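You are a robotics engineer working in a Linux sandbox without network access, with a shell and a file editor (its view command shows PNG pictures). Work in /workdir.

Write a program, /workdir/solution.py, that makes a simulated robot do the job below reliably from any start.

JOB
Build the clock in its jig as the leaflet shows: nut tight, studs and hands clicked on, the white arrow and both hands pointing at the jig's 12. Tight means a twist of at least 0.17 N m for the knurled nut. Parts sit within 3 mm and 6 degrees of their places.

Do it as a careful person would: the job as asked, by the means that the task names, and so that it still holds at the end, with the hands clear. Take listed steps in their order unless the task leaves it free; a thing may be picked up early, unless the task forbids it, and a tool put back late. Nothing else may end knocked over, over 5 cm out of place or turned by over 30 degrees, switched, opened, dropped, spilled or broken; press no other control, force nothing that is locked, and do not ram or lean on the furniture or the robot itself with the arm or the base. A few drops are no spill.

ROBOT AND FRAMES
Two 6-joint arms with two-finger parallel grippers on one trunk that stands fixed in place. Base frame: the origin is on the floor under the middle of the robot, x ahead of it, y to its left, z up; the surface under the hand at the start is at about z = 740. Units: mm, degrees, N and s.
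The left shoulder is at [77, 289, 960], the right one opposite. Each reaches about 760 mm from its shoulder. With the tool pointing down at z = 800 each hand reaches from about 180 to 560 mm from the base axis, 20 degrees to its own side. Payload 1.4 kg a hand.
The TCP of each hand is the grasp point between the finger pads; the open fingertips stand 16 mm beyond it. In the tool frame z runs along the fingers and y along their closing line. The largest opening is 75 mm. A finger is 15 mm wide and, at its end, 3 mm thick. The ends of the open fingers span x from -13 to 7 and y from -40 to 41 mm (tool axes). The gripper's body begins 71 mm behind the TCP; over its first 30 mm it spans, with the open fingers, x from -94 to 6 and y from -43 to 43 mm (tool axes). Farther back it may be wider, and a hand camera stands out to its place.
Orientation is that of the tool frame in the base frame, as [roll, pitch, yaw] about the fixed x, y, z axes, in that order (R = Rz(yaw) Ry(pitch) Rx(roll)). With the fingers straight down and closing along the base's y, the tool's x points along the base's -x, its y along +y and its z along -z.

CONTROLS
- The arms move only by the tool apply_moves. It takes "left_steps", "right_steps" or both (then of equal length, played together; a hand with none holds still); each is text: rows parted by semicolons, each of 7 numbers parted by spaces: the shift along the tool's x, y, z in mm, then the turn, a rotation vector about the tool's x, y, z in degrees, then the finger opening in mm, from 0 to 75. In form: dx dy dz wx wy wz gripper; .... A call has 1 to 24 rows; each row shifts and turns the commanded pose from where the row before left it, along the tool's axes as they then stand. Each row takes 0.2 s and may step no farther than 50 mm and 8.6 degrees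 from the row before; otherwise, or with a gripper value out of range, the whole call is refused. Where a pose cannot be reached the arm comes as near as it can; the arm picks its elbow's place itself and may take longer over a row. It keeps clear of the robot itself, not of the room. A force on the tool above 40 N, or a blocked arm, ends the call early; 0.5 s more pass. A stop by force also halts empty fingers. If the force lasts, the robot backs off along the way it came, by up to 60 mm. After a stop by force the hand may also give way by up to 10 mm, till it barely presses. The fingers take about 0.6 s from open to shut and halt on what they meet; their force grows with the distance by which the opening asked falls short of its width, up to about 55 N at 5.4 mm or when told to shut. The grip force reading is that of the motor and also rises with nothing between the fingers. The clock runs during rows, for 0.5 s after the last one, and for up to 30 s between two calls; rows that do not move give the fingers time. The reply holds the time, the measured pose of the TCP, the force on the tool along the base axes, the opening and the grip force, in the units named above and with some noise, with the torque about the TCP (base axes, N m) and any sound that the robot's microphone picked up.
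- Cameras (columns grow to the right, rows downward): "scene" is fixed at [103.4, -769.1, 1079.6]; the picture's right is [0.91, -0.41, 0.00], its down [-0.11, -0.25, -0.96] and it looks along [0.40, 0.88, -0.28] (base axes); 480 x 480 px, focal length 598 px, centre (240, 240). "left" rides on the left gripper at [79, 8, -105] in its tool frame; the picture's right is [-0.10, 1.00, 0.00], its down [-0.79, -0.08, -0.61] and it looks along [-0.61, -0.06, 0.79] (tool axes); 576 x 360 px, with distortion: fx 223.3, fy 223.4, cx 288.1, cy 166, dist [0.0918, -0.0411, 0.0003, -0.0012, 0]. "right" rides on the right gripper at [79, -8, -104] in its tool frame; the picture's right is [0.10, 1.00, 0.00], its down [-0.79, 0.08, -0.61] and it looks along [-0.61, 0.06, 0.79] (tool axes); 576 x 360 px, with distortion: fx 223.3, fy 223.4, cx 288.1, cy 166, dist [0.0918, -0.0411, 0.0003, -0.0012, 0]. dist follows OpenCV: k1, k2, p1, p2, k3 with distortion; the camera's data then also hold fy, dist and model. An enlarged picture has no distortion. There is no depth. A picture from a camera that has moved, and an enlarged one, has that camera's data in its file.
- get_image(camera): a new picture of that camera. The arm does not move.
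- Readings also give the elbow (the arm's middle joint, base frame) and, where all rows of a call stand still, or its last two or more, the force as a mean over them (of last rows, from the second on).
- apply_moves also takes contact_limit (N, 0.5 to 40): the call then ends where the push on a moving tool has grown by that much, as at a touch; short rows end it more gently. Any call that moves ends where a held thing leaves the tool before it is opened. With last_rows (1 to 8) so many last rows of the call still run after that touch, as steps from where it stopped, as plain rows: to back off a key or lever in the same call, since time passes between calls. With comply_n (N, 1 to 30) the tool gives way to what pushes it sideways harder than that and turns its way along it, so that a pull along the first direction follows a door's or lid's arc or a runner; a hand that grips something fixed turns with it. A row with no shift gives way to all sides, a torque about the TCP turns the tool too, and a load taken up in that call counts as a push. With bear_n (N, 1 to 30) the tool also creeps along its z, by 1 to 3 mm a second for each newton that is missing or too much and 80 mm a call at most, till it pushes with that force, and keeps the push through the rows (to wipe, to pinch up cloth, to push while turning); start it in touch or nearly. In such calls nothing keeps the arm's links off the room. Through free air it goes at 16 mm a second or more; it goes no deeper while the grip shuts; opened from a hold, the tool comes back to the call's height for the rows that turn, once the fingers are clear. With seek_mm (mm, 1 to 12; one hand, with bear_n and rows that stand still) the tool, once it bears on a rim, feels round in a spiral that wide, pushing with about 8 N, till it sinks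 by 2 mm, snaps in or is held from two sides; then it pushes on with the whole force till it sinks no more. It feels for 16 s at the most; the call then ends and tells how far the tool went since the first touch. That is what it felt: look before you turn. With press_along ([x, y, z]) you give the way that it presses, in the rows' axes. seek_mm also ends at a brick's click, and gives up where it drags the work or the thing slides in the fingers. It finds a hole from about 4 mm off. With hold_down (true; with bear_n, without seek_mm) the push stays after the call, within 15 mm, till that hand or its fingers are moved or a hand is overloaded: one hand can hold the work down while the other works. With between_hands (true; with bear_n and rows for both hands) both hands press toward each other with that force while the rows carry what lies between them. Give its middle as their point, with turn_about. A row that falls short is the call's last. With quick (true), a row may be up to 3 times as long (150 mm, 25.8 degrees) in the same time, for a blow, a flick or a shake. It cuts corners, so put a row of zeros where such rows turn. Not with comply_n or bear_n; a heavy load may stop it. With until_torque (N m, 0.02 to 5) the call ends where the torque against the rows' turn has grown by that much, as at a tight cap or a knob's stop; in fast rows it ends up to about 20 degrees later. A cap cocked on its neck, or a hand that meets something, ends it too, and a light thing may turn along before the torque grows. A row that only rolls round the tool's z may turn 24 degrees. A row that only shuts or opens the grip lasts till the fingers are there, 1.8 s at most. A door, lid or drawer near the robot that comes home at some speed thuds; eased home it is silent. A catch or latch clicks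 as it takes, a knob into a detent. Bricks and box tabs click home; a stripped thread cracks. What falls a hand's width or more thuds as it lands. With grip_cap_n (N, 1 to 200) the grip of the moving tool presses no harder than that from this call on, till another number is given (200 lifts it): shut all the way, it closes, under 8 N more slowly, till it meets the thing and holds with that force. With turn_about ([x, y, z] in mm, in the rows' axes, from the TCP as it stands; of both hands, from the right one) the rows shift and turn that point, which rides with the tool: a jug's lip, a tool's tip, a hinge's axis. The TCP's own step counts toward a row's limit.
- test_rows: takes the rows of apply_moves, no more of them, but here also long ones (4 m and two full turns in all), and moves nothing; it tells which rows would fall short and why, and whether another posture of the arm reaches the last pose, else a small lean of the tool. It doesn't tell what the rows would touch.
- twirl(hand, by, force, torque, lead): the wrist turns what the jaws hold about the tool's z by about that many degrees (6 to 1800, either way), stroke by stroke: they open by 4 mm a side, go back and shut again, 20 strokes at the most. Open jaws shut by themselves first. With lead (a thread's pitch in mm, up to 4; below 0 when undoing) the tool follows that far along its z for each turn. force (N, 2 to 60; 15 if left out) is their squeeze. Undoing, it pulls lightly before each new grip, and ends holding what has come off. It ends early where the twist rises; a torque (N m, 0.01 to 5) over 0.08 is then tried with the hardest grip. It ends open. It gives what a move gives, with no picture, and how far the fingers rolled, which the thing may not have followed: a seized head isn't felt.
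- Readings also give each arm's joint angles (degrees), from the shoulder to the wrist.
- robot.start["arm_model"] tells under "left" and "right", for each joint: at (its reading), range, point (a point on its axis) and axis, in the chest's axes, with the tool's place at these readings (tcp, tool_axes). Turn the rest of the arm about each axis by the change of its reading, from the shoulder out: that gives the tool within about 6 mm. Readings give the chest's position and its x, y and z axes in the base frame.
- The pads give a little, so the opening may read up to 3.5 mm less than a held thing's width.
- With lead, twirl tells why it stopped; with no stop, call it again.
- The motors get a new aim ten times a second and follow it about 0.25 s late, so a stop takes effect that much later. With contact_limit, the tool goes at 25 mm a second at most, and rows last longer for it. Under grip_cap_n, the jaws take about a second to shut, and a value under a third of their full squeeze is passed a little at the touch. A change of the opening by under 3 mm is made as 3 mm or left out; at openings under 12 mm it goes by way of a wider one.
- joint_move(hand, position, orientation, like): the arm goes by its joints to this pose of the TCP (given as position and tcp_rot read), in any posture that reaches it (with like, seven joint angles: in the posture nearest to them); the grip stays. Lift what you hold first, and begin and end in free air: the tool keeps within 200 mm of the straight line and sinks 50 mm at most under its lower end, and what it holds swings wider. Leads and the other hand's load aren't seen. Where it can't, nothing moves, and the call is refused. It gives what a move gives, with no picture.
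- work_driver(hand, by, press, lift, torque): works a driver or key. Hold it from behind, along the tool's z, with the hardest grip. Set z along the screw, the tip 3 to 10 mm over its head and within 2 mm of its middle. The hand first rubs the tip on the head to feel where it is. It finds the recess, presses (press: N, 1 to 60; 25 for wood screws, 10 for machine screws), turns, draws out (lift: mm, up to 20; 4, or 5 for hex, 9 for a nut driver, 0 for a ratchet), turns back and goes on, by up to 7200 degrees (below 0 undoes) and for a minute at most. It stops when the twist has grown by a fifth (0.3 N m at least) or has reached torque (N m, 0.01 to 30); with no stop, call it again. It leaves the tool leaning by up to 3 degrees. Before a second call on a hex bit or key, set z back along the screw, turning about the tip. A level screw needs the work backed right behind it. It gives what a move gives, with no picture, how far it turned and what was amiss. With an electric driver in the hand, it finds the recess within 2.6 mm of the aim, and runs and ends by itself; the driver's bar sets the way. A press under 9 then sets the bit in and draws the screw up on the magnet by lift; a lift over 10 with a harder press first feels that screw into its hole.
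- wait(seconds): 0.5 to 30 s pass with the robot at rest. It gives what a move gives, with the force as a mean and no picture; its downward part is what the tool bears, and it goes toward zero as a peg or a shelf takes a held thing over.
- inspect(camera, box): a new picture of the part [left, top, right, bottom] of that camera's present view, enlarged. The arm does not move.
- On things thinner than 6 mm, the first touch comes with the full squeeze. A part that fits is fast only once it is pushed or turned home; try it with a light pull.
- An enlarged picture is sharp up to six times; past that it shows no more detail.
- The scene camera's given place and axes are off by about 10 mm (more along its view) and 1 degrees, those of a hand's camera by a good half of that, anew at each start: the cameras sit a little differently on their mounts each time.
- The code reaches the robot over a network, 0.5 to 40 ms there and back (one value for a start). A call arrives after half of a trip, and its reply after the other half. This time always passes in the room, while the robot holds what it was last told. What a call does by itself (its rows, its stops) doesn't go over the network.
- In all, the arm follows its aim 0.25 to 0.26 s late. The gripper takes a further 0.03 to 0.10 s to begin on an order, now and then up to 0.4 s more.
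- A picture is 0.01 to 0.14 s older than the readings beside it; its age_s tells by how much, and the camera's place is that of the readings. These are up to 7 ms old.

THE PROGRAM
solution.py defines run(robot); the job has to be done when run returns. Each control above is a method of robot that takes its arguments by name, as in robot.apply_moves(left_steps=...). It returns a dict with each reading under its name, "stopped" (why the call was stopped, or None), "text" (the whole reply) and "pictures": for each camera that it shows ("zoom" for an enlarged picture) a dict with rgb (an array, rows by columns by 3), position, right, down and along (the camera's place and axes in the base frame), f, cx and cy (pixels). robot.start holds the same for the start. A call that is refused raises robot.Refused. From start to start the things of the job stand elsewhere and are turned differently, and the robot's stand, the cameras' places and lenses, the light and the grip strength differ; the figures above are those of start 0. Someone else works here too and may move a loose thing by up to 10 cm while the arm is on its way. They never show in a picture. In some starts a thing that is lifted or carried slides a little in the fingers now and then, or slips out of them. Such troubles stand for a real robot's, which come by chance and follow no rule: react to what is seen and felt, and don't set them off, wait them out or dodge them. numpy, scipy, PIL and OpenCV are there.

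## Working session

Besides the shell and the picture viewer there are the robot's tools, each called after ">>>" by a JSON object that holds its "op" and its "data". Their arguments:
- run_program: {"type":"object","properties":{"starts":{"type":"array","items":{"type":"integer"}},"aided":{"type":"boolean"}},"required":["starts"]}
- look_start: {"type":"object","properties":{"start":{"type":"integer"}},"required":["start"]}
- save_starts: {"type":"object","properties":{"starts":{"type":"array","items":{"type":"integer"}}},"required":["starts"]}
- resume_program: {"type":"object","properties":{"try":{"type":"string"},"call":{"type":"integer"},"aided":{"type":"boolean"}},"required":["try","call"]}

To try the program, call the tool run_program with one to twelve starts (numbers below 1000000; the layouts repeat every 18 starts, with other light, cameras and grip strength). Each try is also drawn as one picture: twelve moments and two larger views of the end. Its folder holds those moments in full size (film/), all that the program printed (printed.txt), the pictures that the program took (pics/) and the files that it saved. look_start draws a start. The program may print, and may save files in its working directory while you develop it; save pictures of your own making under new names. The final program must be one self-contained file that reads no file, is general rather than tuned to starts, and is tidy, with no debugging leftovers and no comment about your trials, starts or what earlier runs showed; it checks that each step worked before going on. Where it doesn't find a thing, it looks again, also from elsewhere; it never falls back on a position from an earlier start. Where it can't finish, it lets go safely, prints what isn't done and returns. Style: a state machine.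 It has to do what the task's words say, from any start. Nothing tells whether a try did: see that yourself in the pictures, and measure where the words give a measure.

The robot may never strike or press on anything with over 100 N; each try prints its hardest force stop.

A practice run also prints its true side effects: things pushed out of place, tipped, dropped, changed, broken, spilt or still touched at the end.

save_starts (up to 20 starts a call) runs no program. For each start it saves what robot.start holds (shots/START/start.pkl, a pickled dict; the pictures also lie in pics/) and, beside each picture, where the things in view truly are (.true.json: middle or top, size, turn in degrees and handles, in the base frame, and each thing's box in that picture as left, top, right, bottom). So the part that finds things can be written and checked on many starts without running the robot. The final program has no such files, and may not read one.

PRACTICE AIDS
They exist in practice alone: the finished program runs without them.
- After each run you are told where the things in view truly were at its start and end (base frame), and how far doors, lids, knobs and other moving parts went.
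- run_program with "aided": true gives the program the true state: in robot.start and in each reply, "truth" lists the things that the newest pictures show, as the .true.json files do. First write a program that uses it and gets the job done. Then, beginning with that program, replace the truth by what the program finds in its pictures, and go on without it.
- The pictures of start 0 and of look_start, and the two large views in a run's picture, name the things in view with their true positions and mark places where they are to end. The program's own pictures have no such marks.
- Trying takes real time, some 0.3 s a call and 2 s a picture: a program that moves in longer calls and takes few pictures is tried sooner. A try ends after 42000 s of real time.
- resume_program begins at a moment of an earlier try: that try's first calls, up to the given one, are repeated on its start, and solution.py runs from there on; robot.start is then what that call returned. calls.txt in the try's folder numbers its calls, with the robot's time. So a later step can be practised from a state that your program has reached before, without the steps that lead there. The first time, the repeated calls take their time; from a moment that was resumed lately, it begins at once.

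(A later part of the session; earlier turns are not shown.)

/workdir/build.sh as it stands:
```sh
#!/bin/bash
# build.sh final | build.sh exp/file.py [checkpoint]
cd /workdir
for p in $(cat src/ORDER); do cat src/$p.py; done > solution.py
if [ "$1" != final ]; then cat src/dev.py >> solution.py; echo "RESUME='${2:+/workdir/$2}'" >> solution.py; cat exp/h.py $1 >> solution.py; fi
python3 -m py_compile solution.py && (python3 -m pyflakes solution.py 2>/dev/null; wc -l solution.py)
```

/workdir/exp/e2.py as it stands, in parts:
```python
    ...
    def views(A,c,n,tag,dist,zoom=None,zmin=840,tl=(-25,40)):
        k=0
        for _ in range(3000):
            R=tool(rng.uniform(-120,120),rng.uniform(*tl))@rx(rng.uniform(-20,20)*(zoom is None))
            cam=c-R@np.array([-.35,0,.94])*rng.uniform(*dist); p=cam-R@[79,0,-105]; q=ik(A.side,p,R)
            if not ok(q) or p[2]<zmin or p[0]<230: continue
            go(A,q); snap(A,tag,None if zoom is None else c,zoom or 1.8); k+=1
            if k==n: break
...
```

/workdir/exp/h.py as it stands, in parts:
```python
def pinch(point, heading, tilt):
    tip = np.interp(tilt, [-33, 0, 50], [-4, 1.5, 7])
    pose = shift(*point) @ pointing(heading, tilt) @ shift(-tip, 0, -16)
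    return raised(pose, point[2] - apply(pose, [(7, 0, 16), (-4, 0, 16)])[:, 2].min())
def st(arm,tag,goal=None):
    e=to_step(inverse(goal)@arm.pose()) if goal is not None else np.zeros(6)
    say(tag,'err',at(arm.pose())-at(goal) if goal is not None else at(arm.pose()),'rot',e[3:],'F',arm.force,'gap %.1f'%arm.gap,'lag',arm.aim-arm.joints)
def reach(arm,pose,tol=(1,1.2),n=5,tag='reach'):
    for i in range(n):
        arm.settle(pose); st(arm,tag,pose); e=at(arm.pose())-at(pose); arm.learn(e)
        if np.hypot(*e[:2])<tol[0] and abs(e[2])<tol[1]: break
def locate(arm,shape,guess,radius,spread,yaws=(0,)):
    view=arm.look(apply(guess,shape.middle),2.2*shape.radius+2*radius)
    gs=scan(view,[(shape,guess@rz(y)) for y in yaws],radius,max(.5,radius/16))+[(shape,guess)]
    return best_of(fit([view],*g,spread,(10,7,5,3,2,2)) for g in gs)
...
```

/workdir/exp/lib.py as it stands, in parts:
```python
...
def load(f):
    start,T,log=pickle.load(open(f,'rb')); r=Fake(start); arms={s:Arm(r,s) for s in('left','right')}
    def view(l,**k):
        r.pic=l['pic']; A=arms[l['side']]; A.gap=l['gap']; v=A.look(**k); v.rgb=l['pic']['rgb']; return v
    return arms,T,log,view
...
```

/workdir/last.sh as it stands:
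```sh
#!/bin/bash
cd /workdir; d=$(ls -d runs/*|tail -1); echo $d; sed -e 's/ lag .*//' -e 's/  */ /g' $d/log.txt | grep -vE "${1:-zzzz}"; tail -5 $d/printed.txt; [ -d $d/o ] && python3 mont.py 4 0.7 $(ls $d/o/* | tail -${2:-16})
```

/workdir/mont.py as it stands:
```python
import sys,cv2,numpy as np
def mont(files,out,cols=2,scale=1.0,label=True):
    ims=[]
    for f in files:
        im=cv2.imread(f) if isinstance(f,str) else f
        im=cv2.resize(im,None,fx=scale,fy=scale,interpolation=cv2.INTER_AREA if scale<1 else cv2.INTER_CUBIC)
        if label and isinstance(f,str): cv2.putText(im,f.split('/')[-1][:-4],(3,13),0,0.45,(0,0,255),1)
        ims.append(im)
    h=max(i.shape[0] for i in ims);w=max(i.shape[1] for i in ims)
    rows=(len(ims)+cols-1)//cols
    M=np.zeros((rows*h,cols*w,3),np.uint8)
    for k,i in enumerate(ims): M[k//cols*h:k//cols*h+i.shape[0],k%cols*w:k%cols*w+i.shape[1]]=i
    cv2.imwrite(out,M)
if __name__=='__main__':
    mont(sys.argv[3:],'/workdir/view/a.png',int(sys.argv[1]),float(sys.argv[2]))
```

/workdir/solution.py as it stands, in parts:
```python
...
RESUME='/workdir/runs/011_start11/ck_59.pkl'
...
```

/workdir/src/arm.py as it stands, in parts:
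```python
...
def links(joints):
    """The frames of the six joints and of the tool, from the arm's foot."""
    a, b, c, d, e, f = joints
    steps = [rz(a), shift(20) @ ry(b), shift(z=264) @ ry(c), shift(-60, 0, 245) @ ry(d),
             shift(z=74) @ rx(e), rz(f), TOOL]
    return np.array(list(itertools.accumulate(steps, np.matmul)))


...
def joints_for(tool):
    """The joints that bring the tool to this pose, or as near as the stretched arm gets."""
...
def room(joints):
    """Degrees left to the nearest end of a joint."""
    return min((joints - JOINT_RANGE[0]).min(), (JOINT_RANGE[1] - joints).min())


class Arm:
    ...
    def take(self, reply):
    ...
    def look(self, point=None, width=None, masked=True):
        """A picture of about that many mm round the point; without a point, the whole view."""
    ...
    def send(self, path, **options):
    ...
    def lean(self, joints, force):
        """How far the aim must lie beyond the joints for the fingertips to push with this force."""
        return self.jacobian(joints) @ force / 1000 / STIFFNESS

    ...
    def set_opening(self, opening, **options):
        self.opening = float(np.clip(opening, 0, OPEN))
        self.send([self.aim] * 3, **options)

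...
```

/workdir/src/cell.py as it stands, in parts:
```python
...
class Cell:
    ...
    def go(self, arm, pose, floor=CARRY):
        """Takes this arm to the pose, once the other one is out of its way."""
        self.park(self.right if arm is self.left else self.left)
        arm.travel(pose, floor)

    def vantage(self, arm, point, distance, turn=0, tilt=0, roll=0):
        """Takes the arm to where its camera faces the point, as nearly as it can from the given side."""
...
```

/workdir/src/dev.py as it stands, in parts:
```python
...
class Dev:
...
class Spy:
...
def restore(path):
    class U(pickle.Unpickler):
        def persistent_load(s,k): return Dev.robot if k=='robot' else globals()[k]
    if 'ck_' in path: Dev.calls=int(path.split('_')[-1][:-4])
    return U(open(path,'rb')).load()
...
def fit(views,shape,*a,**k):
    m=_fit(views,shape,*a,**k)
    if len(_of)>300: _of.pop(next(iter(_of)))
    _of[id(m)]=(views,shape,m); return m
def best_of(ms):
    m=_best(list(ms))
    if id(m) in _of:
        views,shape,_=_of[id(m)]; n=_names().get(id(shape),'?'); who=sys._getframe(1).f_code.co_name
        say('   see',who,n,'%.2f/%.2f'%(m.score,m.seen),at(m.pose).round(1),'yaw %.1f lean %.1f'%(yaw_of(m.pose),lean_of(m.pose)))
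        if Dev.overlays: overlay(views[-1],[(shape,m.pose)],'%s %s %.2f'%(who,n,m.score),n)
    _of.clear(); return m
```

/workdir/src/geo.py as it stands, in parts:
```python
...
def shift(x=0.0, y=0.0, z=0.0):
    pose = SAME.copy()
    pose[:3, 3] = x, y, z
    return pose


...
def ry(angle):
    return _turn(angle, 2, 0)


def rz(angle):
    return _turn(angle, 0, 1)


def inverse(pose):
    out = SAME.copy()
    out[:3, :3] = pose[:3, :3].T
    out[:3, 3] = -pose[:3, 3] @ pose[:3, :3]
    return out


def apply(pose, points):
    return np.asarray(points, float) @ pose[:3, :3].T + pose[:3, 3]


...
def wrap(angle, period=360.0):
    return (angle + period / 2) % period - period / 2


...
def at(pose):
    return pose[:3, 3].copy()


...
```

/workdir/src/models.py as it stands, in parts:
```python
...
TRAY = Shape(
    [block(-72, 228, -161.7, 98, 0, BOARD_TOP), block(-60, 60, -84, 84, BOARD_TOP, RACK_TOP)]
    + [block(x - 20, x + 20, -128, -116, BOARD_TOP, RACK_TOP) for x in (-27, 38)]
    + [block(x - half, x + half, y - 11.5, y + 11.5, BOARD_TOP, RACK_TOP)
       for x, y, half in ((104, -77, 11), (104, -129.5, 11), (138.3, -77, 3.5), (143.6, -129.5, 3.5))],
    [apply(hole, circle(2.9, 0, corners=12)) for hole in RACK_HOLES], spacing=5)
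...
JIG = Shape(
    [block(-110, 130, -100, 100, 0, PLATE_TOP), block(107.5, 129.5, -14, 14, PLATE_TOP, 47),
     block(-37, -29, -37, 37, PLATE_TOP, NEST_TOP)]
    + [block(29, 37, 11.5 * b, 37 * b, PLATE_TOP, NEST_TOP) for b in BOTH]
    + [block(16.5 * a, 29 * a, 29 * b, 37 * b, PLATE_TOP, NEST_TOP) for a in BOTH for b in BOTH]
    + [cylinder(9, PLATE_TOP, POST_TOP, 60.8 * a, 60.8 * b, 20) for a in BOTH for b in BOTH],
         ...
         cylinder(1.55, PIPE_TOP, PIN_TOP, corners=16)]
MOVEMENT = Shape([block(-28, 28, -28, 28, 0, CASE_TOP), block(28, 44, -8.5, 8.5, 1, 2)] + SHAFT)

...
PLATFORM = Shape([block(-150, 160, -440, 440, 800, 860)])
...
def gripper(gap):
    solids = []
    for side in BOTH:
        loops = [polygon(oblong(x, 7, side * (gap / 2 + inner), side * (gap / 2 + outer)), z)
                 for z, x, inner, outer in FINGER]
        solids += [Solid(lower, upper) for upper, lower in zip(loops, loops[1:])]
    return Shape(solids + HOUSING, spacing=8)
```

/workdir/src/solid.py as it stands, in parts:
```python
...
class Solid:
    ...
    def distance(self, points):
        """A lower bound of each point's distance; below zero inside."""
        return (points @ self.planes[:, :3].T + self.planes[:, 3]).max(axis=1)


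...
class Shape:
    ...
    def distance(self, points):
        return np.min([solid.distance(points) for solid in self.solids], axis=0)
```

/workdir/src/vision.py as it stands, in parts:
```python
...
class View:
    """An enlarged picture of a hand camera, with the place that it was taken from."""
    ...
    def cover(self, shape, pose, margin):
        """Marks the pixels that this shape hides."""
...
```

```bash
cd /workdir; ./last.sh
```

```text
runs/017_start11
 59 0 grasp 260 15 (np.float64(28.85026641061593), np.float64(38.77789053438893), 260)
 66 130 reach err [-0.68 0.45 -3.99] rot [-0.14 0.53 0.08] F [-0.3 0.3 -0.2] gap 30.4
 67 130 see locate MOVEMENT 0.54/0.99 [431.9 -56.8 748.2] yaw 82.7 lean 0.2
 68 135 reach err [-0.45 -0.11 2.69] rot [-0.11 0.24 0.03] F [-1.1 1.4 0.2] gap 30.4
 69 138 reach err [0.03 0.37 3.42] rot [-0.2 0.24 0.03] F [ 1. 0.5 -0.1] gap 30.4
 70 140 reach err [-0.29 0.94 -2.25] rot [-0.09 0.44 0.02] F [ 0.1 -0.6 -0.2] gap 30.4
 71 143 reach err [-0.85 0.67 -2.5 ] rot [-0.27 0.45 0.12] F [-1.1 1.4 -1.2] gap 30.4
 72 145 reach err [-0.14 -0.68 0.19] rot [-0.07 0.34 0.12] F [ 2.2 -2.3 -0.3] gap 30.4
 73 145 see locate MOVEMENT 0.60/0.93 [432.6 -57.2 746.9] yaw 82.5 lean 0.7
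 74 147 shut err [-1.36 0.82 0.31] rot [ 0.22 0.76 -0.2 ] F [ 0.88 -0.7 0.03] gap 6.3
 75 151 reach err [-0.21 1.16 -0.93] rot [-0.33 0.41 0.03] F [-1.6 0.8 -1.2] gap 6.3
 76 151 see in_hand MOVEMENT 0.71/0.71 [434.6 -56.2 770.6] yaw 82.5 lean 1.7
 76 151 in hand [ 7.14 0.57 40.08] change [-0.27 0.57 0.09] [-0.38 0.03 -0.04]
 80 165 reach err [-1.86 1.8 -2.34] rot [ 0.45 0.04 -0.32] F [-0.6 0. -1.2] gap 6.3
 81 165 see in_hand MOVEMENT 0.62/0.72 [396.9 148.4 774.5] yaw 0.8 lean 0.7
 81 165 in hand [ 7.62 0.57 39.89] change [ 0.48 0. -0.18] [-0.12 0.42 0.05]
 82 165 see target JIG 0.75/0.34 [397.6 146.7 740.1] yaw 0.8 lean 0.1
 82 165 jig moved [-0.3 0.32 0.12]
 83 168 reach err [ 0.05 -0.98 -0.89] rot [ 0.49 -0.03 -0.12] F [ 0.3 -0.5 -0.8] gap 6.3
 84 170 land err [-0.6 -0.09 7.21] rot [ 0.46 -0.24 -0.22] F [ 1.2 -0.1 -1. ] gap 6.3
 85 170 see in_hand MOVEMENT 0.59/0.71 [397.9 146.2 766.9] yaw 0.7 lean 0.7
 85 170 in hand [ 7.67 0.57 39.91] change [ 0.04 -0. 0.02] [-0.03 -0.19 0.23]
 86 175 stir err [-0.85 -0.47 8.95] rot [ 0.52 -0.03 -0.02] F [ 0.2 0.1 -0.1] gap 6.3
 87 178 reach err [-1.37 0.69 -0.51] rot [ 0.64 0.06 -0.3 ] F [-0.4 0.5 -0.8] gap 6.3
 88 180 land err [-1.15 -0.45 8.14] rot [ 0.42 -0.03 -0.03] F [ 0. -0.6 -0.8] gap 6.3
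 89 180 see in_hand MOVEMENT 0.60/0.72 [397.2 145.7 767.9] yaw 0.6 lean 0.7
 89 180 in hand [ 7.45 0.6 39.92] change [-0.17 0.02 0.02] [-0.01 -0.45 0.06]
 90 185 stir err [-0.56 -1.08 8.03] rot [ 0.72 -0.24 -0.02] F [-0.5 0.1 -0.9] gap 6.3
 91 188 reach err [-2.71 -0.15 -0.9 ] rot [ 0.69 0.07 -0.39] F [-2.3 0.2 -1.2] gap 6.3
 92 190 land err [-0.65 -0.96 9.68] rot [ 0.35 -0.13 0.06] F [ 1.5 0.7 -1.6] gap 6.3
 93 190 see in_hand MOVEMENT 0.60/0.71 [397.9 145.1 769.4] yaw 0.7 lean 0.8
 93 190 in hand [ 7.33 0.63 39.93] change [-0.29 0.06 0.03] [-0.1 -0.61 -0.04]
 94 195 stir err [-0.59 0.08 8.48] rot [ 0.83 -0.16 -0.01] F [ 0. 0. -0.6] gap 6.3
 95 198 reach err [-0.59 0.69 -0.75] rot [ 0.41 0.07 -0.4 ] F [-0.6 0.6 -0.3] gap 6.3
 96 200 land err [-0.63 -0.93 8.37] rot [ 0.52 0.08 -0.3 ] F [-2.5 0.2 -0.8] gap 6.3
 97 200 see in_hand MOVEMENT 0.63/0.71 [397.6 145. 768.1] yaw 1.0 lean 1.0
 97 200 in hand [ 7.17 0.59 39.93] change [-0.45 0.02 0.03] [-0.06 -0.85 0.01]
 98 205 stir err [-0.3 -0.13 9.17] rot [ 0.9 -0.26 -0.1 ] F [ 0.4 -0.6 -0.7] gap 6.3
 99 208 reach err [-0.71 0.96 0.14] rot [ 0.51 -0.04 -0.4 ] F [-0.5 1.9 -1.7] gap 6.3
 100 210 land err [ 0.12 -0.07 8.45] rot [ 0.33 0.07 -0.31] F [ 1.6 -0.7 -1. ] gap 6.3
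 101 210 see in_hand MOVEMENT 0.60/0.71 [398.3 146. 768.1] yaw 1.0 lean 1.4
 101 210 in hand [ 7.29 0.59 39.98] change [-0.34 0.01 0.09] [-0.03 1.27 0.02]
 102 215 stir err [-0.66 -0.29 8.88] rot [ 0.73 -0.05 -0.01] F [ 0.6 0.8 -0.9] gap 6.3
 103 218 reach err [ 0.6 -0.22 -0.63] rot [ 0.33 -0.13 -0.32] F [-0.4 -0.1 -0.2] gap 6.3
 104 220 land err [ 0.2 -0.39 7.68] rot [ 0.36 -0.23 -0.23] F [-0.3 -0.3 -1.1] gap 6.3
 105 220 see in_hand MOVEMENT 0.61/0.71 [398.5 144.6 767.6] yaw 0.9 lean 1.6
 105 220 in hand [ 6.89 0.58 39.96] change [-0.73 0.01 0.07] [-0.03 -1.34 0.09]
 106 225 stir err [ 0.44 -1.4 10.52] rot [ 0.76 -0.24 -0.2 ] F [ 1.2 -0.3 -1. ] gap 6.3
 107 228 down err [ 0.11 -1.17 7.42] rot [ 0.28 -0.42 -0.43] F [-3.7 0.7 2.5] gap 6.3
 108 228 see in_hand MOVEMENT 0.60/0.71 [398.3 143.8 767.4] yaw 1.1 lean 2.2
 108 228 in hand [ 6.62 0.64 40.09] change [-1. 0.07 0.19] [-0.12 -1.75 0.06]
 110 231 open err [398.68 148.21 809.47] rot [0. 0. 0.] F [-0.16 0.17 -0.13] gap 30.4
 112 234 see locate MOVEMENT 0.44/1.00 [396.6 144.3 761.4] yaw 0.9 lean 2.9
 112 234 placed [-0.95 -2.38 1.29 -2.81 -0.5 0.09]
 112 234 == checkpoint movement real 113 cpu 2
 112 234 grasp 290 35 (np.float64(26.312389909820645), np.float64(26.50349834252834), 290)
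 116 245 reach err [-0.12 -0.14 2.64] rot [ 0.01 -0.03 0.17] F [-0.9 3.4 -0.3] gap 48.3
 117 245 see locate GASKET 0.49/1.00 [ 306.4 -270.4 755.6] yaw 1.9 lean 0.1
 118 250 reach err [ 1. -2.16 4.67] rot [ 0.12 -0.69 0.08] F [ 0. -0.3 -0.3] gap 48.3
 119 252 reach err [ 0.82 -0.25 -1.51] rot [-0.05 -0.19 0.05] F [0. 1.1 0.2] gap 48.3
 120 255 reach err [-0.47 2.15 -4.39] rot [ 0.09 0.09 -0.04] F [-1.9 3.2 -0.5] gap 48.3
 121 257 reach err [-1.14 0.15 -1.59] rot [ 0.22 0.08 -0.11] F [ 0.7 -0.7 0.4] gap 48.3
 122 260 reach err [ 1.01 -1.25 1.53] rot [ 0.05 -0.19 0.05] F [-1.4 1.6 -0.5] gap 48.3
 123 260 see locate GASKET 0.55/1.00 [ 307.3 -272.4 754.9] yaw 1.9 lean 0.3
 124 263 shut err [3.1 0.75 2.32] rot [-0.53 -0.85 0.04] F [-0.26 0.5 0.24] gap 25.2
 125 266 reach err [-0.06 -0.19 -0.46] rot [ 0.09 -0.09 0.01] F [ 2.3 -4.1 0. ] gap 24.8
 126 266 see in_hand GASKET 0.52/0.82 [ 307.4 -273. 776.5] yaw 1.6 lean 0.8
 126 266 in hand [ 7.84 -0.41 19.14] change [-0.32 -0.41 0.46] [-0.18 -0.41 0.13]
 131 281 reach err [-1.09 0.63 -0.75] rot [-0.28 0.2 0.17] F [0.7 0.5 1. ] gap 24.8
 132 281 see in_hand GASKET 0.58/0.83 [395.2 144.2 822.8] yaw 100.7 lean 0.5
 132 281 in hand [ 7.93 -0.41 19.13] change [ 0.09 -0. -0.01] [-0.18 0.13 0.13]
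 133 281 see target MOVEMENT 0.14/0.65 [396.9 144.5 760.1] yaw 1.2 lean 0.0
 133 281 mv moved [ 0.29 0.13 -0.02]
 134 284 reach err [-0.19 0.43 -0.33] rot [-0.2 0.02 0.15] F [-0.7 0.7 -0.5] gap 24.8
 135 286 land err [ 0.31 -0.13 39.68] rot [-0.14 0.12 0.22] F [-1.1 -0.1 0.5] gap 24.8
 136 286 see in_hand GASKET 0.54/0.85 [397.2 143.9 815.3] yaw 100.6 lean 4.3
 136 286 in hand [ 7.93 -0.39 19.33] change [0. 0.02 0.2 ] [-0.22 -4.31 0.13]
 137 291 stir err [ 0.74 -2.17 38.03] rot [0.3 0.19 0.11] F [-0.6 0. 0.4] gap 24.8
 138 294 reach err [-0.48 0.15 -1.13] rot [-0.13 0.14 0.39] F [ 0.1 -0.2 0.4] gap 24.8
 139 296 land err [-0.46 -0.3 38.32] rot [-0.19 0.1 0.14] F [-1.6 1.2 -0.8] gap 24.8
 140 296 see in_hand GASKET 0.22/0.84 [395.9 143.8 813.7] yaw 100.7 lean 0.2
 140 296 in hand [ 8.5 -0.33 19.1 ] change [ 0.57 0.09 -0.03] [-0.01 -0.17 0.01]
 141 301 stir err [ 0.3 -0.91 38.35] rot [0.2 0.3 0.1] F [ 0.4 0.2 -1.1] gap 24.8
 142 304 reach err [ 1.4 -1.35 -0.66] rot [0.09 0.11 0.13] F [0.1 0.3 0.3] gap 24.8
 143 306 land err [-1.19 0.48 38.93] rot [-0.23 0.32 0.2 ] F [ 0.3 -0.4 -0.2] gap 24.8
 144 306 see in_hand GASKET 0.23/0.92 [394.7 144.6 812.4] yaw 100.6 lean 0.4
 144 306 in hand [ 9.82 -0.25 20.57] change [1.89 0.16 1.44] [-0. 0.07 0.01]
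 145 311 stir err [ 0.08 -0.91 39.06] rot [0.4 0.4 0.08] F [0.6 0.1 0.6] gap 24.8
 146 314 reach err [-1.89 1.04 -0.57] rot [-0.31 0.35 0.37] F [-0.1 1.8 0.3] gap 24.8
 147 316 land err [-0.29 0.36 38.87] rot [-0.38 0.22 0.14] F [-1.1 1.2 0.3] gap 24.8
 148 316 see in_hand GASKET 0.21/0.92 [395.6 144.4 812.2] yaw 100.7 lean 0.5
 148 316 in hand [ 9.9 -0.25 20.67] change [1.97 0.17 1.54] [ 0.03 0.19 -0.01]
 149 321 stir err [-0.4 -1. 38.53] rot [0.27 0.51 0.16] F [-0.3 -0.1 -0.3] gap 24.8
 150 324 reach err [ 0.11 1.67 -0.55] rot [-0.3 0.32 -0.04] F [ 0.1 0.3 -1. ] gap 24.8
 151 326 land err [-0.1 -0.22 38.48] rot [-0.13 0.32 0.2 ] F [ 0.4 0.6 -1.4] gap 24.8
 152 326 see in_hand GASKET 0.21/0.92 [396. 143.6 812.2] yaw 100.6 lean 0.4
 152 326 in hand [ 9.89 -0.23 20.52] change [1.97 0.18 1.39] [ 0.02 -0.63 -0. ]
 153 331 stir err [ 0.68 -1.02 38.07] rot [0.11 0.41 0.1 ] F [ 0.4 1.1 -0.8] gap 24.8
 154 334 reach err [ 0.31 -0.76 -0.72] rot [-0.28 0.31 0.13] F [-1. 0.3 -0.1] gap 24.8
 155 336 land err [ 0.53 -1.21 39.74] rot [-0.04 0.21 0.21] F [-0.1 0.6 0. ] gap 24.8
 156 336 see in_hand GASKET 0.21/0.92 [396.4 142.7 813.3] yaw 100.5 lean 0.2
 156 336 in hand [ 9.98 -0.24 20.49] change [2.06 0.17 1.36] [ 0.01 -0.27 0. ]
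 157 341 stir err [ 0.79 -1.12 38.94] rot [0.2 0.31 0.1 ] F [ 0.5 0.6 -0.7] gap 24.8
 158 344 >> apply_moves stopped in row 7 (left hand): the held thing left the tool; the commanded pose is now the measured one
               + swing * (-1) ** i * min(1, 1 - i / swings) for i in range(-lead, swings + 1)])
               ^^^^^^^^^^^^^^^^^^^^^^^^^^^^^^^^^^^^^^^^^^^^^^^^^^^^^^^^^^^^^^^^^^^^^^^^^^^^^^^^
  File "solution.py", line 591, in send
    raise Trouble(f"the {self.side} arm was stopped: {reply['stopped'] or 'out of reach'}")
<run_path>.Trouble: the left arm was stopped: stopped in row 7 (left hand): the held thing left the tool; the commanded pose is now the measured one
```

```bash
cd /workdir; sed -i 's|return self.jacobian(joints) @ force / 1000 / STIFFNESS|return np.degrees(self.jacobian(joints)) @ force / 1000 / STIFFNESS|' src/arm.py; sed -i 's/force=6/force=20/' exp/f3.py; sed -i 's/block(-28, 28, -28, 28, 0, CASE_TOP)/block(-27.6, 27.6, -27.6, 27.6, 0.4, CASE_TOP - 0.4)/' src/models.py; ./build.sh exp/f3.py runs/011_start11/ck_59.pkl
```

```text
993 solution.py
```

>>> {"op": "resume_program", "data": {"try": "011_start11", "call": 59}}

```text
start 11: the program crashed; ended at 212 s after 46 calls; force stops 0; side effects: none; picture: runs/018_start11/film.png
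truly, at the start (base frame, mm): clock jig middle [418.0, 140.0, 764.0], turned -90.0 degrees; clock movement middle [440.0, -55.0, 777.0], turned -9.0 degrees; rubber gasket middle [313.0, -276.0, 759.0], turned -89.0 degrees; poured clock face middle [369.0, 503.0, 782.0], turned -93.0 degrees; brass washer middle [248.0, -278.0, 758.0], turned -89.0 degrees; knurled nut middle [415.0, -147.0, 754.0], turned -13.0 degrees; quarter stud middle [200.0, -62.0, 757.0], turned -65.0 degrees; hour stud middle [272.0, -133.0, 759.0], turned -89.0 degrees; hour stud middle [317.0, -176.0, 759.0], turned -89.0 degrees; quarter stud middle [193.0, -254.0, 748.0], turned 29.0 degrees; hour stud middle [290.0, -27.0, 746.0], turned 146.0 degrees; hour stud middle [192.0, 46.0, 746.0], turned 169.0 degrees; quarter stud middle [273.0, -177.0, 759.0], turned -89.0 degrees; hour stud middle [318.0, -220.0, 759.0], turned -89.0 degrees; hour stud middle [274.0, 19.0, 746.0], turned -139.0 degrees; quarter stud middle [316.0, -132.0, 759.0], turned -89.0 degrees
truly, at the end (base frame, mm): clock jig middle [418.0, 140.0, 764.0], turned -90.0 degrees; clock movement middle [417.0, 140.0, 790.0], turned -90.0 degrees; rubber gasket middle [305.0, -261.0, 758.0], turned -94.0 degrees; poured clock face middle [369.0, 503.0, 782.0], turned -93.0 degrees; brass washer middle [241.0, -254.0, 754.0], turned -81.0 degrees; knurled nut middle [415.0, -141.0, 754.0], turned -14.0 degrees; hour stud middle [272.0, -124.0, 759.0], turned -90.0 degrees; hour stud middle [320.0, -152.0, 763.0], turned -7.0 degrees; hour stud middle [290.0, -27.0, 746.0], turned 146.0 degrees; quarter stud middle [271.0, -168.0, 759.0], turned -90.0 degrees; hour stud middle [323.0, -248.0, 755.0], turned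 167.0 degrees; hour stud middle [274.0, 19.0, 746.0], turned -139.0 degrees; quarter stud middle [316.0, -124.0, 759.0], turned -90.0 degrees; hour stud middle [266.0, -30.0, 746.0], turned -39.0 degrees; hour stud middle [287.0, -240.0, 757.0], turned 47.0 degrees; hour hand middle [391.0, -228.0, 761.0], turned -70.0 degrees
Traceback (most recent call last):
  File "solution.py", line 992, in run
    held,goal=put(cell,L,GASKET,held,goal,40,target,2)
              ~~~^^^^^^^^^^^^^^^^^^^^^^^^^^^^^^^^^^^^^
  File "solution.py", line 959, in put
    arm.settle(raised(arm.pose(),CARRY+40-arm.pose()[2,3]),swings=1)
    ~~~~~~~~~~^^^^^^^^^^^^^^^^^^^^^^^^^^^^^^^^^^^^^^^^^^^^^^^^^^^^^^
  File "solution.py", line 647, in settle
    self.send([start + (goal - start) * min(1, (i + lead + 1) / (lead + 1))
    ~~~~~~~~~^^^^^^^^^^^^^^^^^^^^^^^^^^^^^^^^^^^^^^^^^^^^^^^^^^^^^^^^^^^^^^
  File "solution.py", line 591, in send
    raise Trouble(f"the {self.side} arm was stopped: {reply['stopped'] or 'out of reach'}")
<run_path>.Trouble: the left arm was stopped: stopped in row 5 (left hand): the held thing left the tool; the commanded pose is now the measured one
```

```bash
cd /workdir; ./last.sh
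```

```text
runs/018_start11
 59 0 grasp 260 15 (np.float64(28.85026641061593), np.float64(38.77789053438893), 260)
 66 130 reach err [-1.9 2.21 -6.35] rot [-0.44 0.63 0.09] F [-2.3 2.2 -1.1] gap 30.4
 67 130 see locate MOVEMENT 0.61/0.99 [431.6 -55.7 748.3] yaw 82.5 lean 0.5
 68 135 reach err [ 0.5 -1.76 4.52] rot [0.12 0.08 0. ] F [-2.8 2.9 -0.6] gap 30.4
 69 138 reach err [ 0.57 -0.59 -0.18] rot [-0.07 0.19 0. ] F [ 3.1 -3.3 -0.1] gap 30.4
 70 138 see locate MOVEMENT 0.65/0.93 [431.3 -57.6 748.2] yaw 82.2 lean 0.7
 71 140 shut err [0.63 2.08 0.08] rot [ 0.01 0.36 -0.34] F [-0.3 0.07 0.05] gap 6.3
 72 144 reach err [-1.11 0.28 -2.44] rot [-0.12 0.37 -0.04] F [ 1.1 -1.4 -1.1] gap 6.3
 73 144 see in_hand MOVEMENT 0.69/0.72 [430. -56.5 770.2] yaw 82.3 lean 1.4
 73 144 in hand [ 9.82 0.34 39.31] change [0.72 0.34 0.02] [-0.21 0.9 -0.26]
 77 158 reach err [-2.74 1.44 -2.18] rot [ 0.59 0.11 -0.18] F [ 0.1 0.4 -1.5] gap 6.3
 78 158 see in_hand MOVEMENT 0.62/0.72 [395.8 148.2 774.9] yaw 0.6 lean 0.6
 78 158 in hand [10.23 0.48 38.93] change [ 0.41 0.14 -0.38] [-0.17 0.21 0.14]
 79 158 see target JIG 0.72/0.36 [397.3 146. 740.2] yaw 0.6 lean 0.1
 79 158 jig moved [-0.54 -0.42 0.2 ]
 80 160 reach err [ 0.22 0.13 -0.6 ] rot [ 0.21 0.14 -0.16] F [ 1. 0.6 -0.5] gap 6.3
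 81 163 land err [-0.18 0.15 9.04] rot [ 0.31 0.14 -0.15] F [-2.2 0.1 2.4] gap 6.3
 82 163 see in_hand MOVEMENT 0.57/0.72 [398.1 145.5 768.9] yaw 0.9 lean 0.6
 82 163 in hand [10.01 0.53 39.18] change [-0.22 0.05 0.24] [-0.02 0.11 -0.18]
 83 168 stir err [-0.85 -0.22 3.25] rot [0.74 0.12 0.25] F [ 0.8 -0.3 -0.7] gap 6.3
 84 171 down err [-0.27 1.31 1.02] rot [ 0.25 0.65 -0.32] F [-1. 0.8 2.8] gap 6.3
 85 171 see in_hand MOVEMENT 0.55/0.72 [398.1 146.8 761. ] yaw 1.0 lean 0.4
 85 171 in hand [ 9.85 0.56 38.89] change [-0.38 0.08 -0.05] [-0.11 -0.74 -0.06]
 87 174 open err [397.73 147.42 802.36] rot [0. 0. 0.] F [-0.7 -0.03 -0.13] gap 30.4
 89 177 see locate MOVEMENT 0.55/1.00 [398.2 145.6 760.5] yaw 0.5 lean 0.6
 89 177 placed [ 0.93 -0.39 0.26 -0.1 -0.64 -0.17]
 89 177 == checkpoint movement real 48 cpu 1
 89 177 grasp 290 35 (np.float64(26.312389909820645), np.float64(26.50349834252834), 290)
 93 188 reach err [ 0.66 0.87 -0.87] rot [-0.07 0.17 0.16] F [-1.5 3.5 -0.6] gap 48.3
 94 188 see locate GASKET 0.44/1.00 [ 305.7 -269.7 756.4] yaw 1.9 lean 0.2
 95 192 reach err [-0.09 -0.99 1.78] rot [ 0.18 -0.04 0.04] F [-0.4 -0.4 -0.3] gap 48.3
 96 195 reach err [-0.96 2.07 -5.83] rot [-0.06 0.55 -0.07] F [ 1.7 -2.7 -0.3] gap 48.3
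 97 198 reach err [-0.37 0.8 -3.37] rot [-0.1 0.56 0.01] F [-1.3 3.1 0.8] gap 48.3
 98 200 reach err [-1.14 0.74 -5. ] rot [-0.03 0.86 0.07] F [ 0. 0.9 -0.5] gap 48.3
 99 202 reach err [-0.77 0.46 -1.82] rot [-0.07 0.45 -0.06] F [ 1.7 -5. -0.4] gap 48.3
 100 202 see locate GASKET 0.36/1.00 [ 308.5 -271.5 756.3] yaw 1.9 lean 0.1
 101 204 shut err [-3.89 3.2 -3.58] rot [-0.07 0.64 0.04] F [ 0.27 -1.18 -0.31] gap 41.3
 102 208 reach err [ -8.86 10.81 -22.34] rot [ 0.59 4.15 -0.42] F [-2.8 3.8 -1.9] gap 41.3
 103 208 see in_hand GASKET 0.51/1.00 [ 301.7 -264.2 761.6] yaw 1.9 lean 1.1
 103 208 in hand [ 0.25 0.08 16.45] change [-0.07 0.08 -0.33] [-0.13 -4.37 0.08]
 104 211 >> apply_moves stopped in row 5 (left hand): the held thing left the tool; the commanded pose is now the measured one
               + swing * (-1) ** i * min(1, 1 - i / swings) for i in range(-lead, swings + 1)])
               ^^^^^^^^^^^^^^^^^^^^^^^^^^^^^^^^^^^^^^^^^^^^^^^^^^^^^^^^^^^^^^^^^^^^^^^^^^^^^^^^
  File "solution.py", line 591, in send
    raise Trouble(f"the {self.side} arm was stopped: {reply['stopped'] or 'out of reach'}")
<run_path>.Trouble: the left arm was stopped: stopped in row 5 (left hand): the held thing left the tool; the commanded pose is now the measured one
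```

```bash
cd /workdir; ls runs/018_start11/pics | head -20
python3 - <<'E'
s=open('/workdir/src/dev.py').read()
s=s.replace("        if Dev.overlays:","""        with open('views.pkl','ab') as f: pickle.dump((who,n,m.pose,m.score,[pack(v) for v in views]),f)
        if Dev.overlays:""")
s+='''
def pack(v): return dict(call=v.call,eye=v.eye,tool=v.tool,focal=v.focal,centre=v.centre,side=v.arm.side,joints=v.joints,gap=v.arm.gap,clear=cv2.imencode('.png',v.clear)[1],rgb=cv2.imencode('.jpg',v.rgb,[cv2.IMWRITE_JPEG_QUALITY,97,cv2.IMWRITE_JPEG_SAMPLING_FACTOR,cv2.IMWRITE_JPEG_SAMPLING_FACTOR_444])[1])
'''
open('/workdir/src/dev.py','w').write(s)
E
cat >> exp/lib.py <<'E'
class _A:
    def __init__(s,d): s.d=d; s.joints=d['joints']; s.side=d['side']; s.gap=d['gap']
    def camera(s): return s.d['eye']
    def pose(s): return s.d['tool']
def unpack(d):
    rgb=cv2.imdecode(d['rgb'],1); v=View(_A(d),dict(rgb=rgb,f=d['focal'],cx=d['centre'][0]+.5,cy=d['centre'][1]+.5)); v.rgb=rgb; v.clear=cv2.imdecode(d['clear'],0); v.call=d['call']; return v
def seen(pattern,names=None,who=None):
    for fn in sorted(glob.glob(f'/workdir/runs/{pattern}/views.pkl')):
        f=open(fn,'rb')
        while True:
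            try: w,n,pose,score,vs=pickle.load(f)
            except EOFError: break
            if (names is None or n in names.split()) and (who is None or w in who.split()): yield fn.split('/')[-2],w,n,pose,score,[unpack(d) for d in vs]
E
cat > exp/f4.py <<'E'
def run(robot):
    r=Spy(robot); cell=restore(RESUME); L=cell.left; jig=cell.places['jig']
    for side in ((150,-90,5,0),(150,0,20,0),(150,90,5,0),(150,-40,-20,0),(150,40,40,0),(170,110,35,0),(170,-110,35,0)):
        cell.vantage(L,at(cell.mv),*side); v=L.look(at(cell.mv),220); v.cover(MOVEMENT,cell.mv,3)
        best_of([fit([v],JIG,jig,[3,3,3,1,1,1])]); locate(L,MOVEMENT,cell.mv,2,(2,2,2,2,2,2))
    g=pinch(np.array([430,-60,830.]),-17,15); L.opening=30; cell.go(L,g)
    for k in range(3):
        reach(L,g,n=1)
        for i in range(2): L.take(r.wait(seconds=1)); st(L,'wait',g)
        for i in range(2): L.send([L.aim]*3); st(L,'still',g)
        L.set_opening(8,grip_cap_n=30); st(L,'shut',g)
        L.set_opening(30); st(L,'open',g)
E
./build.sh exp/f4.py runs/018_start11/ck_89.pkl
```

```text
076_zoom.json
076_zoom.png
087_zoom.json
087_zoom.png
091_zoom.json
091_zoom.png
094_zoom.json
094_zoom.png
101_zoom.json
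101_zoom.png
102_zoom.json
102_zoom.png
105_zoom.json
105_zoom.png
109_zoom.json
109_zoom.png
113_zoom.json
113_zoom.png
119_zoom.json
119_zoom.png
988 solution.py
```

>>> {"op": "resume_program", "data": {"try": "018_start11", "call": 89}}

```text
start 11: the program ran to its end; ended at 256 s after 53 calls; force stops 0; side effects: none; picture: runs/019_start11/film.png
truly, at the start (base frame, mm): clock jig middle [418.0, 140.0, 764.0], turned -90.0 degrees; clock movement middle [440.0, -55.0, 777.0], turned -9.0 degrees; rubber gasket middle [313.0, -276.0, 759.0], turned -89.0 degrees; poured clock face middle [369.0, 503.0, 782.0], turned -93.0 degrees; brass washer middle [248.0, -278.0, 758.0], turned -89.0 degrees; knurled nut middle [415.0, -147.0, 754.0], turned -13.0 degrees; quarter stud middle [200.0, -62.0, 757.0], turned -65.0 degrees; hour stud middle [272.0, -133.0, 759.0], turned -89.0 degrees; hour stud middle [317.0, -176.0, 759.0], turned -89.0 degrees; quarter stud middle [193.0, -254.0, 748.0], turned 29.0 degrees; hour stud middle [290.0, -27.0, 746.0], turned 146.0 degrees; hour stud middle [192.0, 46.0, 746.0], turned 169.0 degrees; quarter stud middle [273.0, -177.0, 759.0], turned -89.0 degrees; hour stud middle [318.0, -220.0, 759.0], turned -89.0 degrees; hour stud middle [274.0, 19.0, 746.0], turned -139.0 degrees; quarter stud middle [316.0, -132.0, 759.0], turned -89.0 degrees
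truly, at the end (base frame, mm): clock jig middle [418.0, 140.0, 764.0], turned -90.0 degrees; clock movement middle [417.0, 140.0, 790.0], turned -90.0 degrees; rubber gasket middle [313.0, -276.0, 759.0], turned -89.0 degrees; poured clock face middle [369.0, 503.0, 782.0], turned -93.0 degrees; brass washer middle [248.0, -278.0, 758.0], turned -89.0 degrees; knurled nut middle [415.0, -147.0, 754.0], turned -13.0 degrees; quarter stud middle [200.0, -62.0, 757.0], turned -65.0 degrees; hour stud middle [272.0, -133.0, 759.0], turned -89.0 degrees; hour stud middle [317.0, -176.0, 759.0], turned -89.0 degrees; hour stud middle [290.0, -27.0, 746.0], turned 146.0 degrees; hour stud middle [192.0, 46.0, 746.0], turned 169.0 degrees; quarter stud middle [273.0, -177.0, 759.0], turned -89.0 degrees; hour stud middle [318.0, -220.0, 759.0], turned -89.0 degrees; hour stud middle [274.0, 19.0, 746.0], turned -139.0 degrees; quarter stud middle [316.0, -132.0, 759.0], turned -89.0 degrees; hour stud middle [266.0, -30.0, 746.0], turned -39.0 degrees
```

```bash
cd /workdir; ./last.sh
```

```text
runs/019_start11
 92 179 see run JIG 0.73/0.65 [397.4 145.8 739.6] yaw 0.7 lean 0.2
 93 179 see locate MOVEMENT 0.61/0.99 [398.3 145.6 760.4] yaw 0.7 lean 1.7
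 96 184 see run JIG 0.75/0.65 [397.7 146.9 739.8] yaw 0.7 lean 0.3
 97 184 see locate MOVEMENT 0.57/0.96 [399. 146.2 759.1] yaw 0.8 lean 1.3
 100 189 see run JIG 0.71/0.69 [396.9 147.2 740. ] yaw 0.7 lean 0.2
 101 189 see locate MOVEMENT 0.61/0.98 [398.5 148.9 757.5] yaw 1.1 lean 0.5
 104 195 see run JIG 0.84/0.57 [398.3 146.5 739.8] yaw 0.6 lean 0.2
 105 195 see locate MOVEMENT 0.84/0.98 [398.8 146.3 761.8] yaw 0.8 lean 0.6
 108 200 see run JIG 0.81/0.60 [398.3 146.9 740.1] yaw 0.6 lean 0.3
 109 200 see locate MOVEMENT 0.59/0.97 [397.9 146.2 760.8] yaw 0.8 lean 0.5
 112 204 see run JIG 0.60/0.70 [397.9 147. 740.5] yaw 0.6 lean 0.1
 113 204 see locate MOVEMENT 0.54/1.00 [398.5 147.8 760. ] yaw 0.7 lean 0.4
 117 214 see run JIG 0.65/0.69 [397. 145.8 740.1] yaw 0.8 lean 0.2
 118 214 see locate MOVEMENT 0.50/1.00 [397. 144. 759.4] yaw 0.4 lean 0.9
 122 224 reach err [-0.29 0.64 -0.07] rot [-0.03 0.15 0.13] F [-1.7 1.6 -1.3] gap 30.4
 123 225 wait err [-0.19 0.64 -0.07] rot [-0.03 0.15 0.13] F [-2.1 1.83 -0.41] gap 30.4
 124 227 wait err [-0.09 0.54 -0.08] rot [-0.03 0.15 0.13] F [-2.18 2.02 -0.66] gap 30.4
 125 228 still err [0.01 0.54 0.02] rot [-0.03 0.15 0.13] F [-1.98 1.97 -0.6 ] gap 30.4
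 126 229 still err [0.01 0.53 0.12] rot [-0.03 0.15 0.13] F [-2.03 1.93 -0.65] gap 30.4
 127 231 shut err [0.11 0.23 0.29] rot [0.04 0.14 0.03] F [-1.58 1.45 -0.43] gap 8.4
 128 233 open err [0.21 0.23 0.27] rot [0.04 0.04 0.04] F [-1.69 1.59 -0.24] gap 29.4
 129 235 reach err [-0.09 0.13 0.56] rot [ 0.08 0.12 -0.16] F [-6.2 4.3 -0.7] gap 29.4
 130 237 wait err [ 0.43 -1.09 2.26] rot [ 0.16 -0.19 -0.15] F [-2.37 2.21 -0.31] gap 29.4
 131 238 wait err [ 0.44 -1.19 2.26] rot [ 0.16 -0.19 -0.15] F [-1.96 2.06 -0.7 ] gap 29.4
 132 239 still err [ 0.53 -1.19 2.33] rot [ 0.26 -0.19 -0.15] F [-1.96 2.15 -0.61] gap 29.4
 133 240 still err [ 0.53 -1.19 2.33] rot [ 0.26 -0.19 -0.15] F [-2.2 1.95 -0.42] gap 29.4
 134 243 shut err [-0.67 -0.34 -0.24] rot [ 0.08 0.11 -0.16] F [-0.86 0.92 -0.32] gap 7.3
 135 244 open err [-0.48 -0.25 -0.04] rot [ 0.08 0.11 -0.16] F [-2.09 2.1 -0.7 ] gap 30.1
 136 247 reach err [ 1.03 -1.39 0.97] rot [ 0.17 -0.09 -0.15] F [ 4.3 -2.8 -0.1] gap 30.1
 137 248 wait err [ 0.05 -1.36 0.22] rot [ 0.07 0.01 -0.15] F [ 1.76 -1.55 0.4 ] gap 30.1
 138 250 wait err [ 0.05 -1.36 0.22] rot [ 0.07 0.01 -0.15] F [ 1.46 -1.57 0.18] gap 30.1
 139 251 still err [-0.04 -1.35 0.15] rot [-0.03 0.01 -0.15] F [ 1.17 -1.68 0.31] gap 30.1
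 140 252 still err [-0.24 -1.35 0.05] rot [-0.03 0.01 -0.15] F [-0.12 0.2 0.14] gap 30.1
 141 254 shut err [-0.05 -1.25 0.15] rot [-0.03 0.01 -0.15] F [ 0.74 -0.75 0.16] gap 7.7
 142 256 open err [-0.24 -1.35 0.07] rot [-0.03 0.11 -0.16] F [-0.4 0.41 0.09] gap 29.7
```

```bash
cd /workdir
cat > exp/c2.py <<'E'
exec(open('/workdir/exp/lib.py').read())
import json
def truth(s):
    T={}
    for f in glob.glob(f'/workdir/shots/{s}/pics/*.true.json'):
        d=json.load(open(f))
        for t in (d if isinstance(d,list) else d.get('things',d)): T[(t['name'],tuple(t['centre']))]=t
    return list(T.values())
foot=shift(60,300,960)
def rim(h,p,side): return rz(h)@shift(-96,0,3)@ry(90+p)@rz(90*side)
def ok(T):
    q=joints_for(inverse(foot)@T); F=foot@links(q)
    if room(q)<5 or np.linalg.norm(at(F[-1])-at(T))>1: return False
    pts=np.vstack([np.linspace(at(F[i]),at(F[i+1]),6) for i in (2,3)])
    return PLATFORM.distance(pts).min()>45 and PLATFORM.distance(apply(T,gripper(20).cloud)).min()>12
if __name__=='__main__':
  for s in range(18):
    T={t['name']:t for t in truth(s)}; f=T['poured clock face']; j=T['clock jig']; J=shift(*j['centre'][:2],794)@rz(j['yaw']+90)@shift(-10)
    print(s,'face',f['centre'][:2],'jig',at(J)[:2].round(),'12dir',wrap(j['yaw']+90),'turn',wrap(j['yaw']-f['yaw']))
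    for side in (1,-1):
        print('   ',''.join('#' if ok(shift(*f['centre'][:2],779)@rim(h,11,side)) else '.' for h in range(-180,180,10)),''.join('#' if ok(shift(*at(J))@rim(h,0,side)) else '.' for h in range(-180,180,10)))
E
python3 exp/c2.py
```

```text
0 face [497.0, 480.0] jig [508. 140.] 12dir 0.0 turn -18.0
    ........................###......... ....................................
    ..............####.................. ....................................
1 face [382.0, 568.0] jig [458. 240.] 12dir 0.0 turn -27.0
    ..........................###....... ....................................
    ................###................. ....................................
2 face [565.0, 448.0] jig [608. 190.] 12dir 0.0 turn -27.0
    .......................###.......... ......................#.............
    ..............####.................. ............#.......................
3 face [452.0, 440.0] jig [512. 118.] 12dir 173.0 turn 161.0
    ........................###......... ....................................
    ..............###................... ....................................
4 face [410.0, 512.0] jig [426. 204.] 12dir -167.0 turn 167.0
    .........................###........ ....................................
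    ...............##................... ....................................
5 face [544.0, 514.0] jig [608. 190.] 12dir 0.0 turn -35.0
    .......................####......... ......................#.............
    ...............###.................. ............#.......................
6 face [437.0, 551.0] jig [534. 144.] 12dir -2.0 turn -37.0
    .........................###........ ....................................
    ...............####................. ....................................
7 face [545.0, 525.0] jig [558. 190.] 12dir 0.0 turn -31.0
    .......................####......... ....................................
    ...............####................. ....................................
8 face [429.0, 561.0] jig [431. 252.] 12dir 82.0 turn 63.0
    .........................###........ ....................................
    ................###................. ....................................
9 face [515.0, 573.0] jig [517. 239.] 12dir 36.0 turn 12.0
    ........................####........ ....................................
    ...............####......#.......... ....................................
10 face [515.0, 531.0] jig [574. 189.] 12dir 98.0 turn 69.0
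    ........................####........ ....................................
    ...............###.................. ....................................
11 face [369.0, 503.0] jig [408. 140.] 12dir 0.0 turn 3.0
    .........................###........ ....................................
    ...............##................... ....................................
12 face [426.0, 534.0] jig [519. 179.] 12dir 71.0 turn 44.0
    .........................###........ ....................................
    ...............####................. ....................................
13 face [359.0, 504.0] jig [420. 184.] 12dir -94.0 turn -109.0
    .........................###........ ....................................
    ................#................... ....................................
14 face [507.0, 616.0] jig [517. 340.] 12dir -91.0 turn -111.0
    ........................####........ ....................................
    ................####................ ....................................
15 face [441.0, 564.0] jig [458. 290.] 12dir 0.0 turn -18.0
    .........................###........ ....................................
    ................###................. ....................................
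16 face [456.0, 415.0] jig [471.  67.] 12dir -90.0 turn -125.0
    .......................####......... ....................................
    ..............###................... ....................................
17 face [524.0, 526.0] jig [558. 190.] 12dir 0.0 turn -46.0
    ........................###......... ....................................
    ...............###.................. ....................................
```

```bash
cd /workdir; python3 - <<'E'
import pickle
s=pickle.load(open('/workdir/shots/11/start.pkl','rb'))
m=s['arm_model']['left']
print({k:(v['at'],v['range']) for k,v in m.items() if isinstance(v,dict)} if isinstance(m,dict) and 'joints' not in m else [(j['at'],j['range']) for j in m['joints']])
__name__='x'
exec(open('/workdir/exp/c2.py').read().replace('room(q)<5','room(q)<2'))
for s in range(18):
    T={t['name']:t for t in truth(s)}; f=T['poured clock face']; j=T['clock jig']; J=shift(*j['centre'][:2],801)@rz(j['yaw']+90)@shift(-10)
    for side in (1,-1):
        print('%2d'%s,''.join(next((c for c,p in zip('abcd',(11,15,20,25)) if ok(shift(*f['centre'][:2],779)@rim(h,p,side))),'.') for h in range(-180,180,10)),''.join(next(('%x'%p for p in range(1,13) if ok(shift(*at(J))@rz(h)@ry(p)@rim(0,0,side))),'.') for h in range(-180,180,10)))
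E
```

```text
{}
 0 ......................cbaaac........ ...........39......9416.............
 0 ..............aaaad....d............ ..........6248......a3..............
 1 ........................dbaaac...... .....................566............
 1 ...............caaad................ ...........9639........4............
 2 ................bcdddcaaaab......... ............27b...c83116............
 2 ..............aaaacdddcb............ ...........61159....a52.............
 3 ......................dbaaac........ ...........4a.....c7347.............
 3 .............caaad.................. ..........6149......82..............
 4 .......................dbaaac....... ...........2.........64.............
 4 ..............caa.a................. ...........566.........8............
 5 .................bcdddcaaaa......... ............27b...c83116............
 5 ..............caaaacdddcb........... ...........61159....a52.............
 6 .......................dbaaab....... ...........28......8416.............
 6 ...............aaaac....d........... ..........6127c.....a4..............
 7 .................bcdddcaaaa......... ............4a.....b6217............
 7 ...............aaaacdddcb........... ...........6138......72.............
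 8 .......................dbaaaa....... ...........62........a66............
 8 ...............baaab................ ...........b367........3............
 9 .................abdddcbaaaa........ ....................a516............
 9 ...............aaaabcdddca.......... ...........8638......b4.............
10 ..................cd.dcbaaaa........ ............49.....a5116............
10 ..............daaaacddddb........... ...........6137c....c62.............
11 .........................aaabd...... ..........2.........................
11 ..............caa................... ..........566.......................
12 .......................dbaaab....... ............6......b626c............
12 ..............daaaa................. ...........626b......6..............
13 .........................aaabd...... ..........61..........7.............
13 ..............daa................... ..........a458......................
14 ..................acddcbaaaa........ .....................c626c..........
14 ................aaaabcddca.......... ............c626c...................
15 .......................dbaaab....... ............4........9369...........
15 ...............aaaab....d........... ............665b....................
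16 ......................caaaad........ ..........39........46..............
16 .............baaa................... .........5348.......................
17 .................bcdddcbaaab........ ............4a.....b6217............
17 ..............daaaacddddb........... ...........6138......72.............
```

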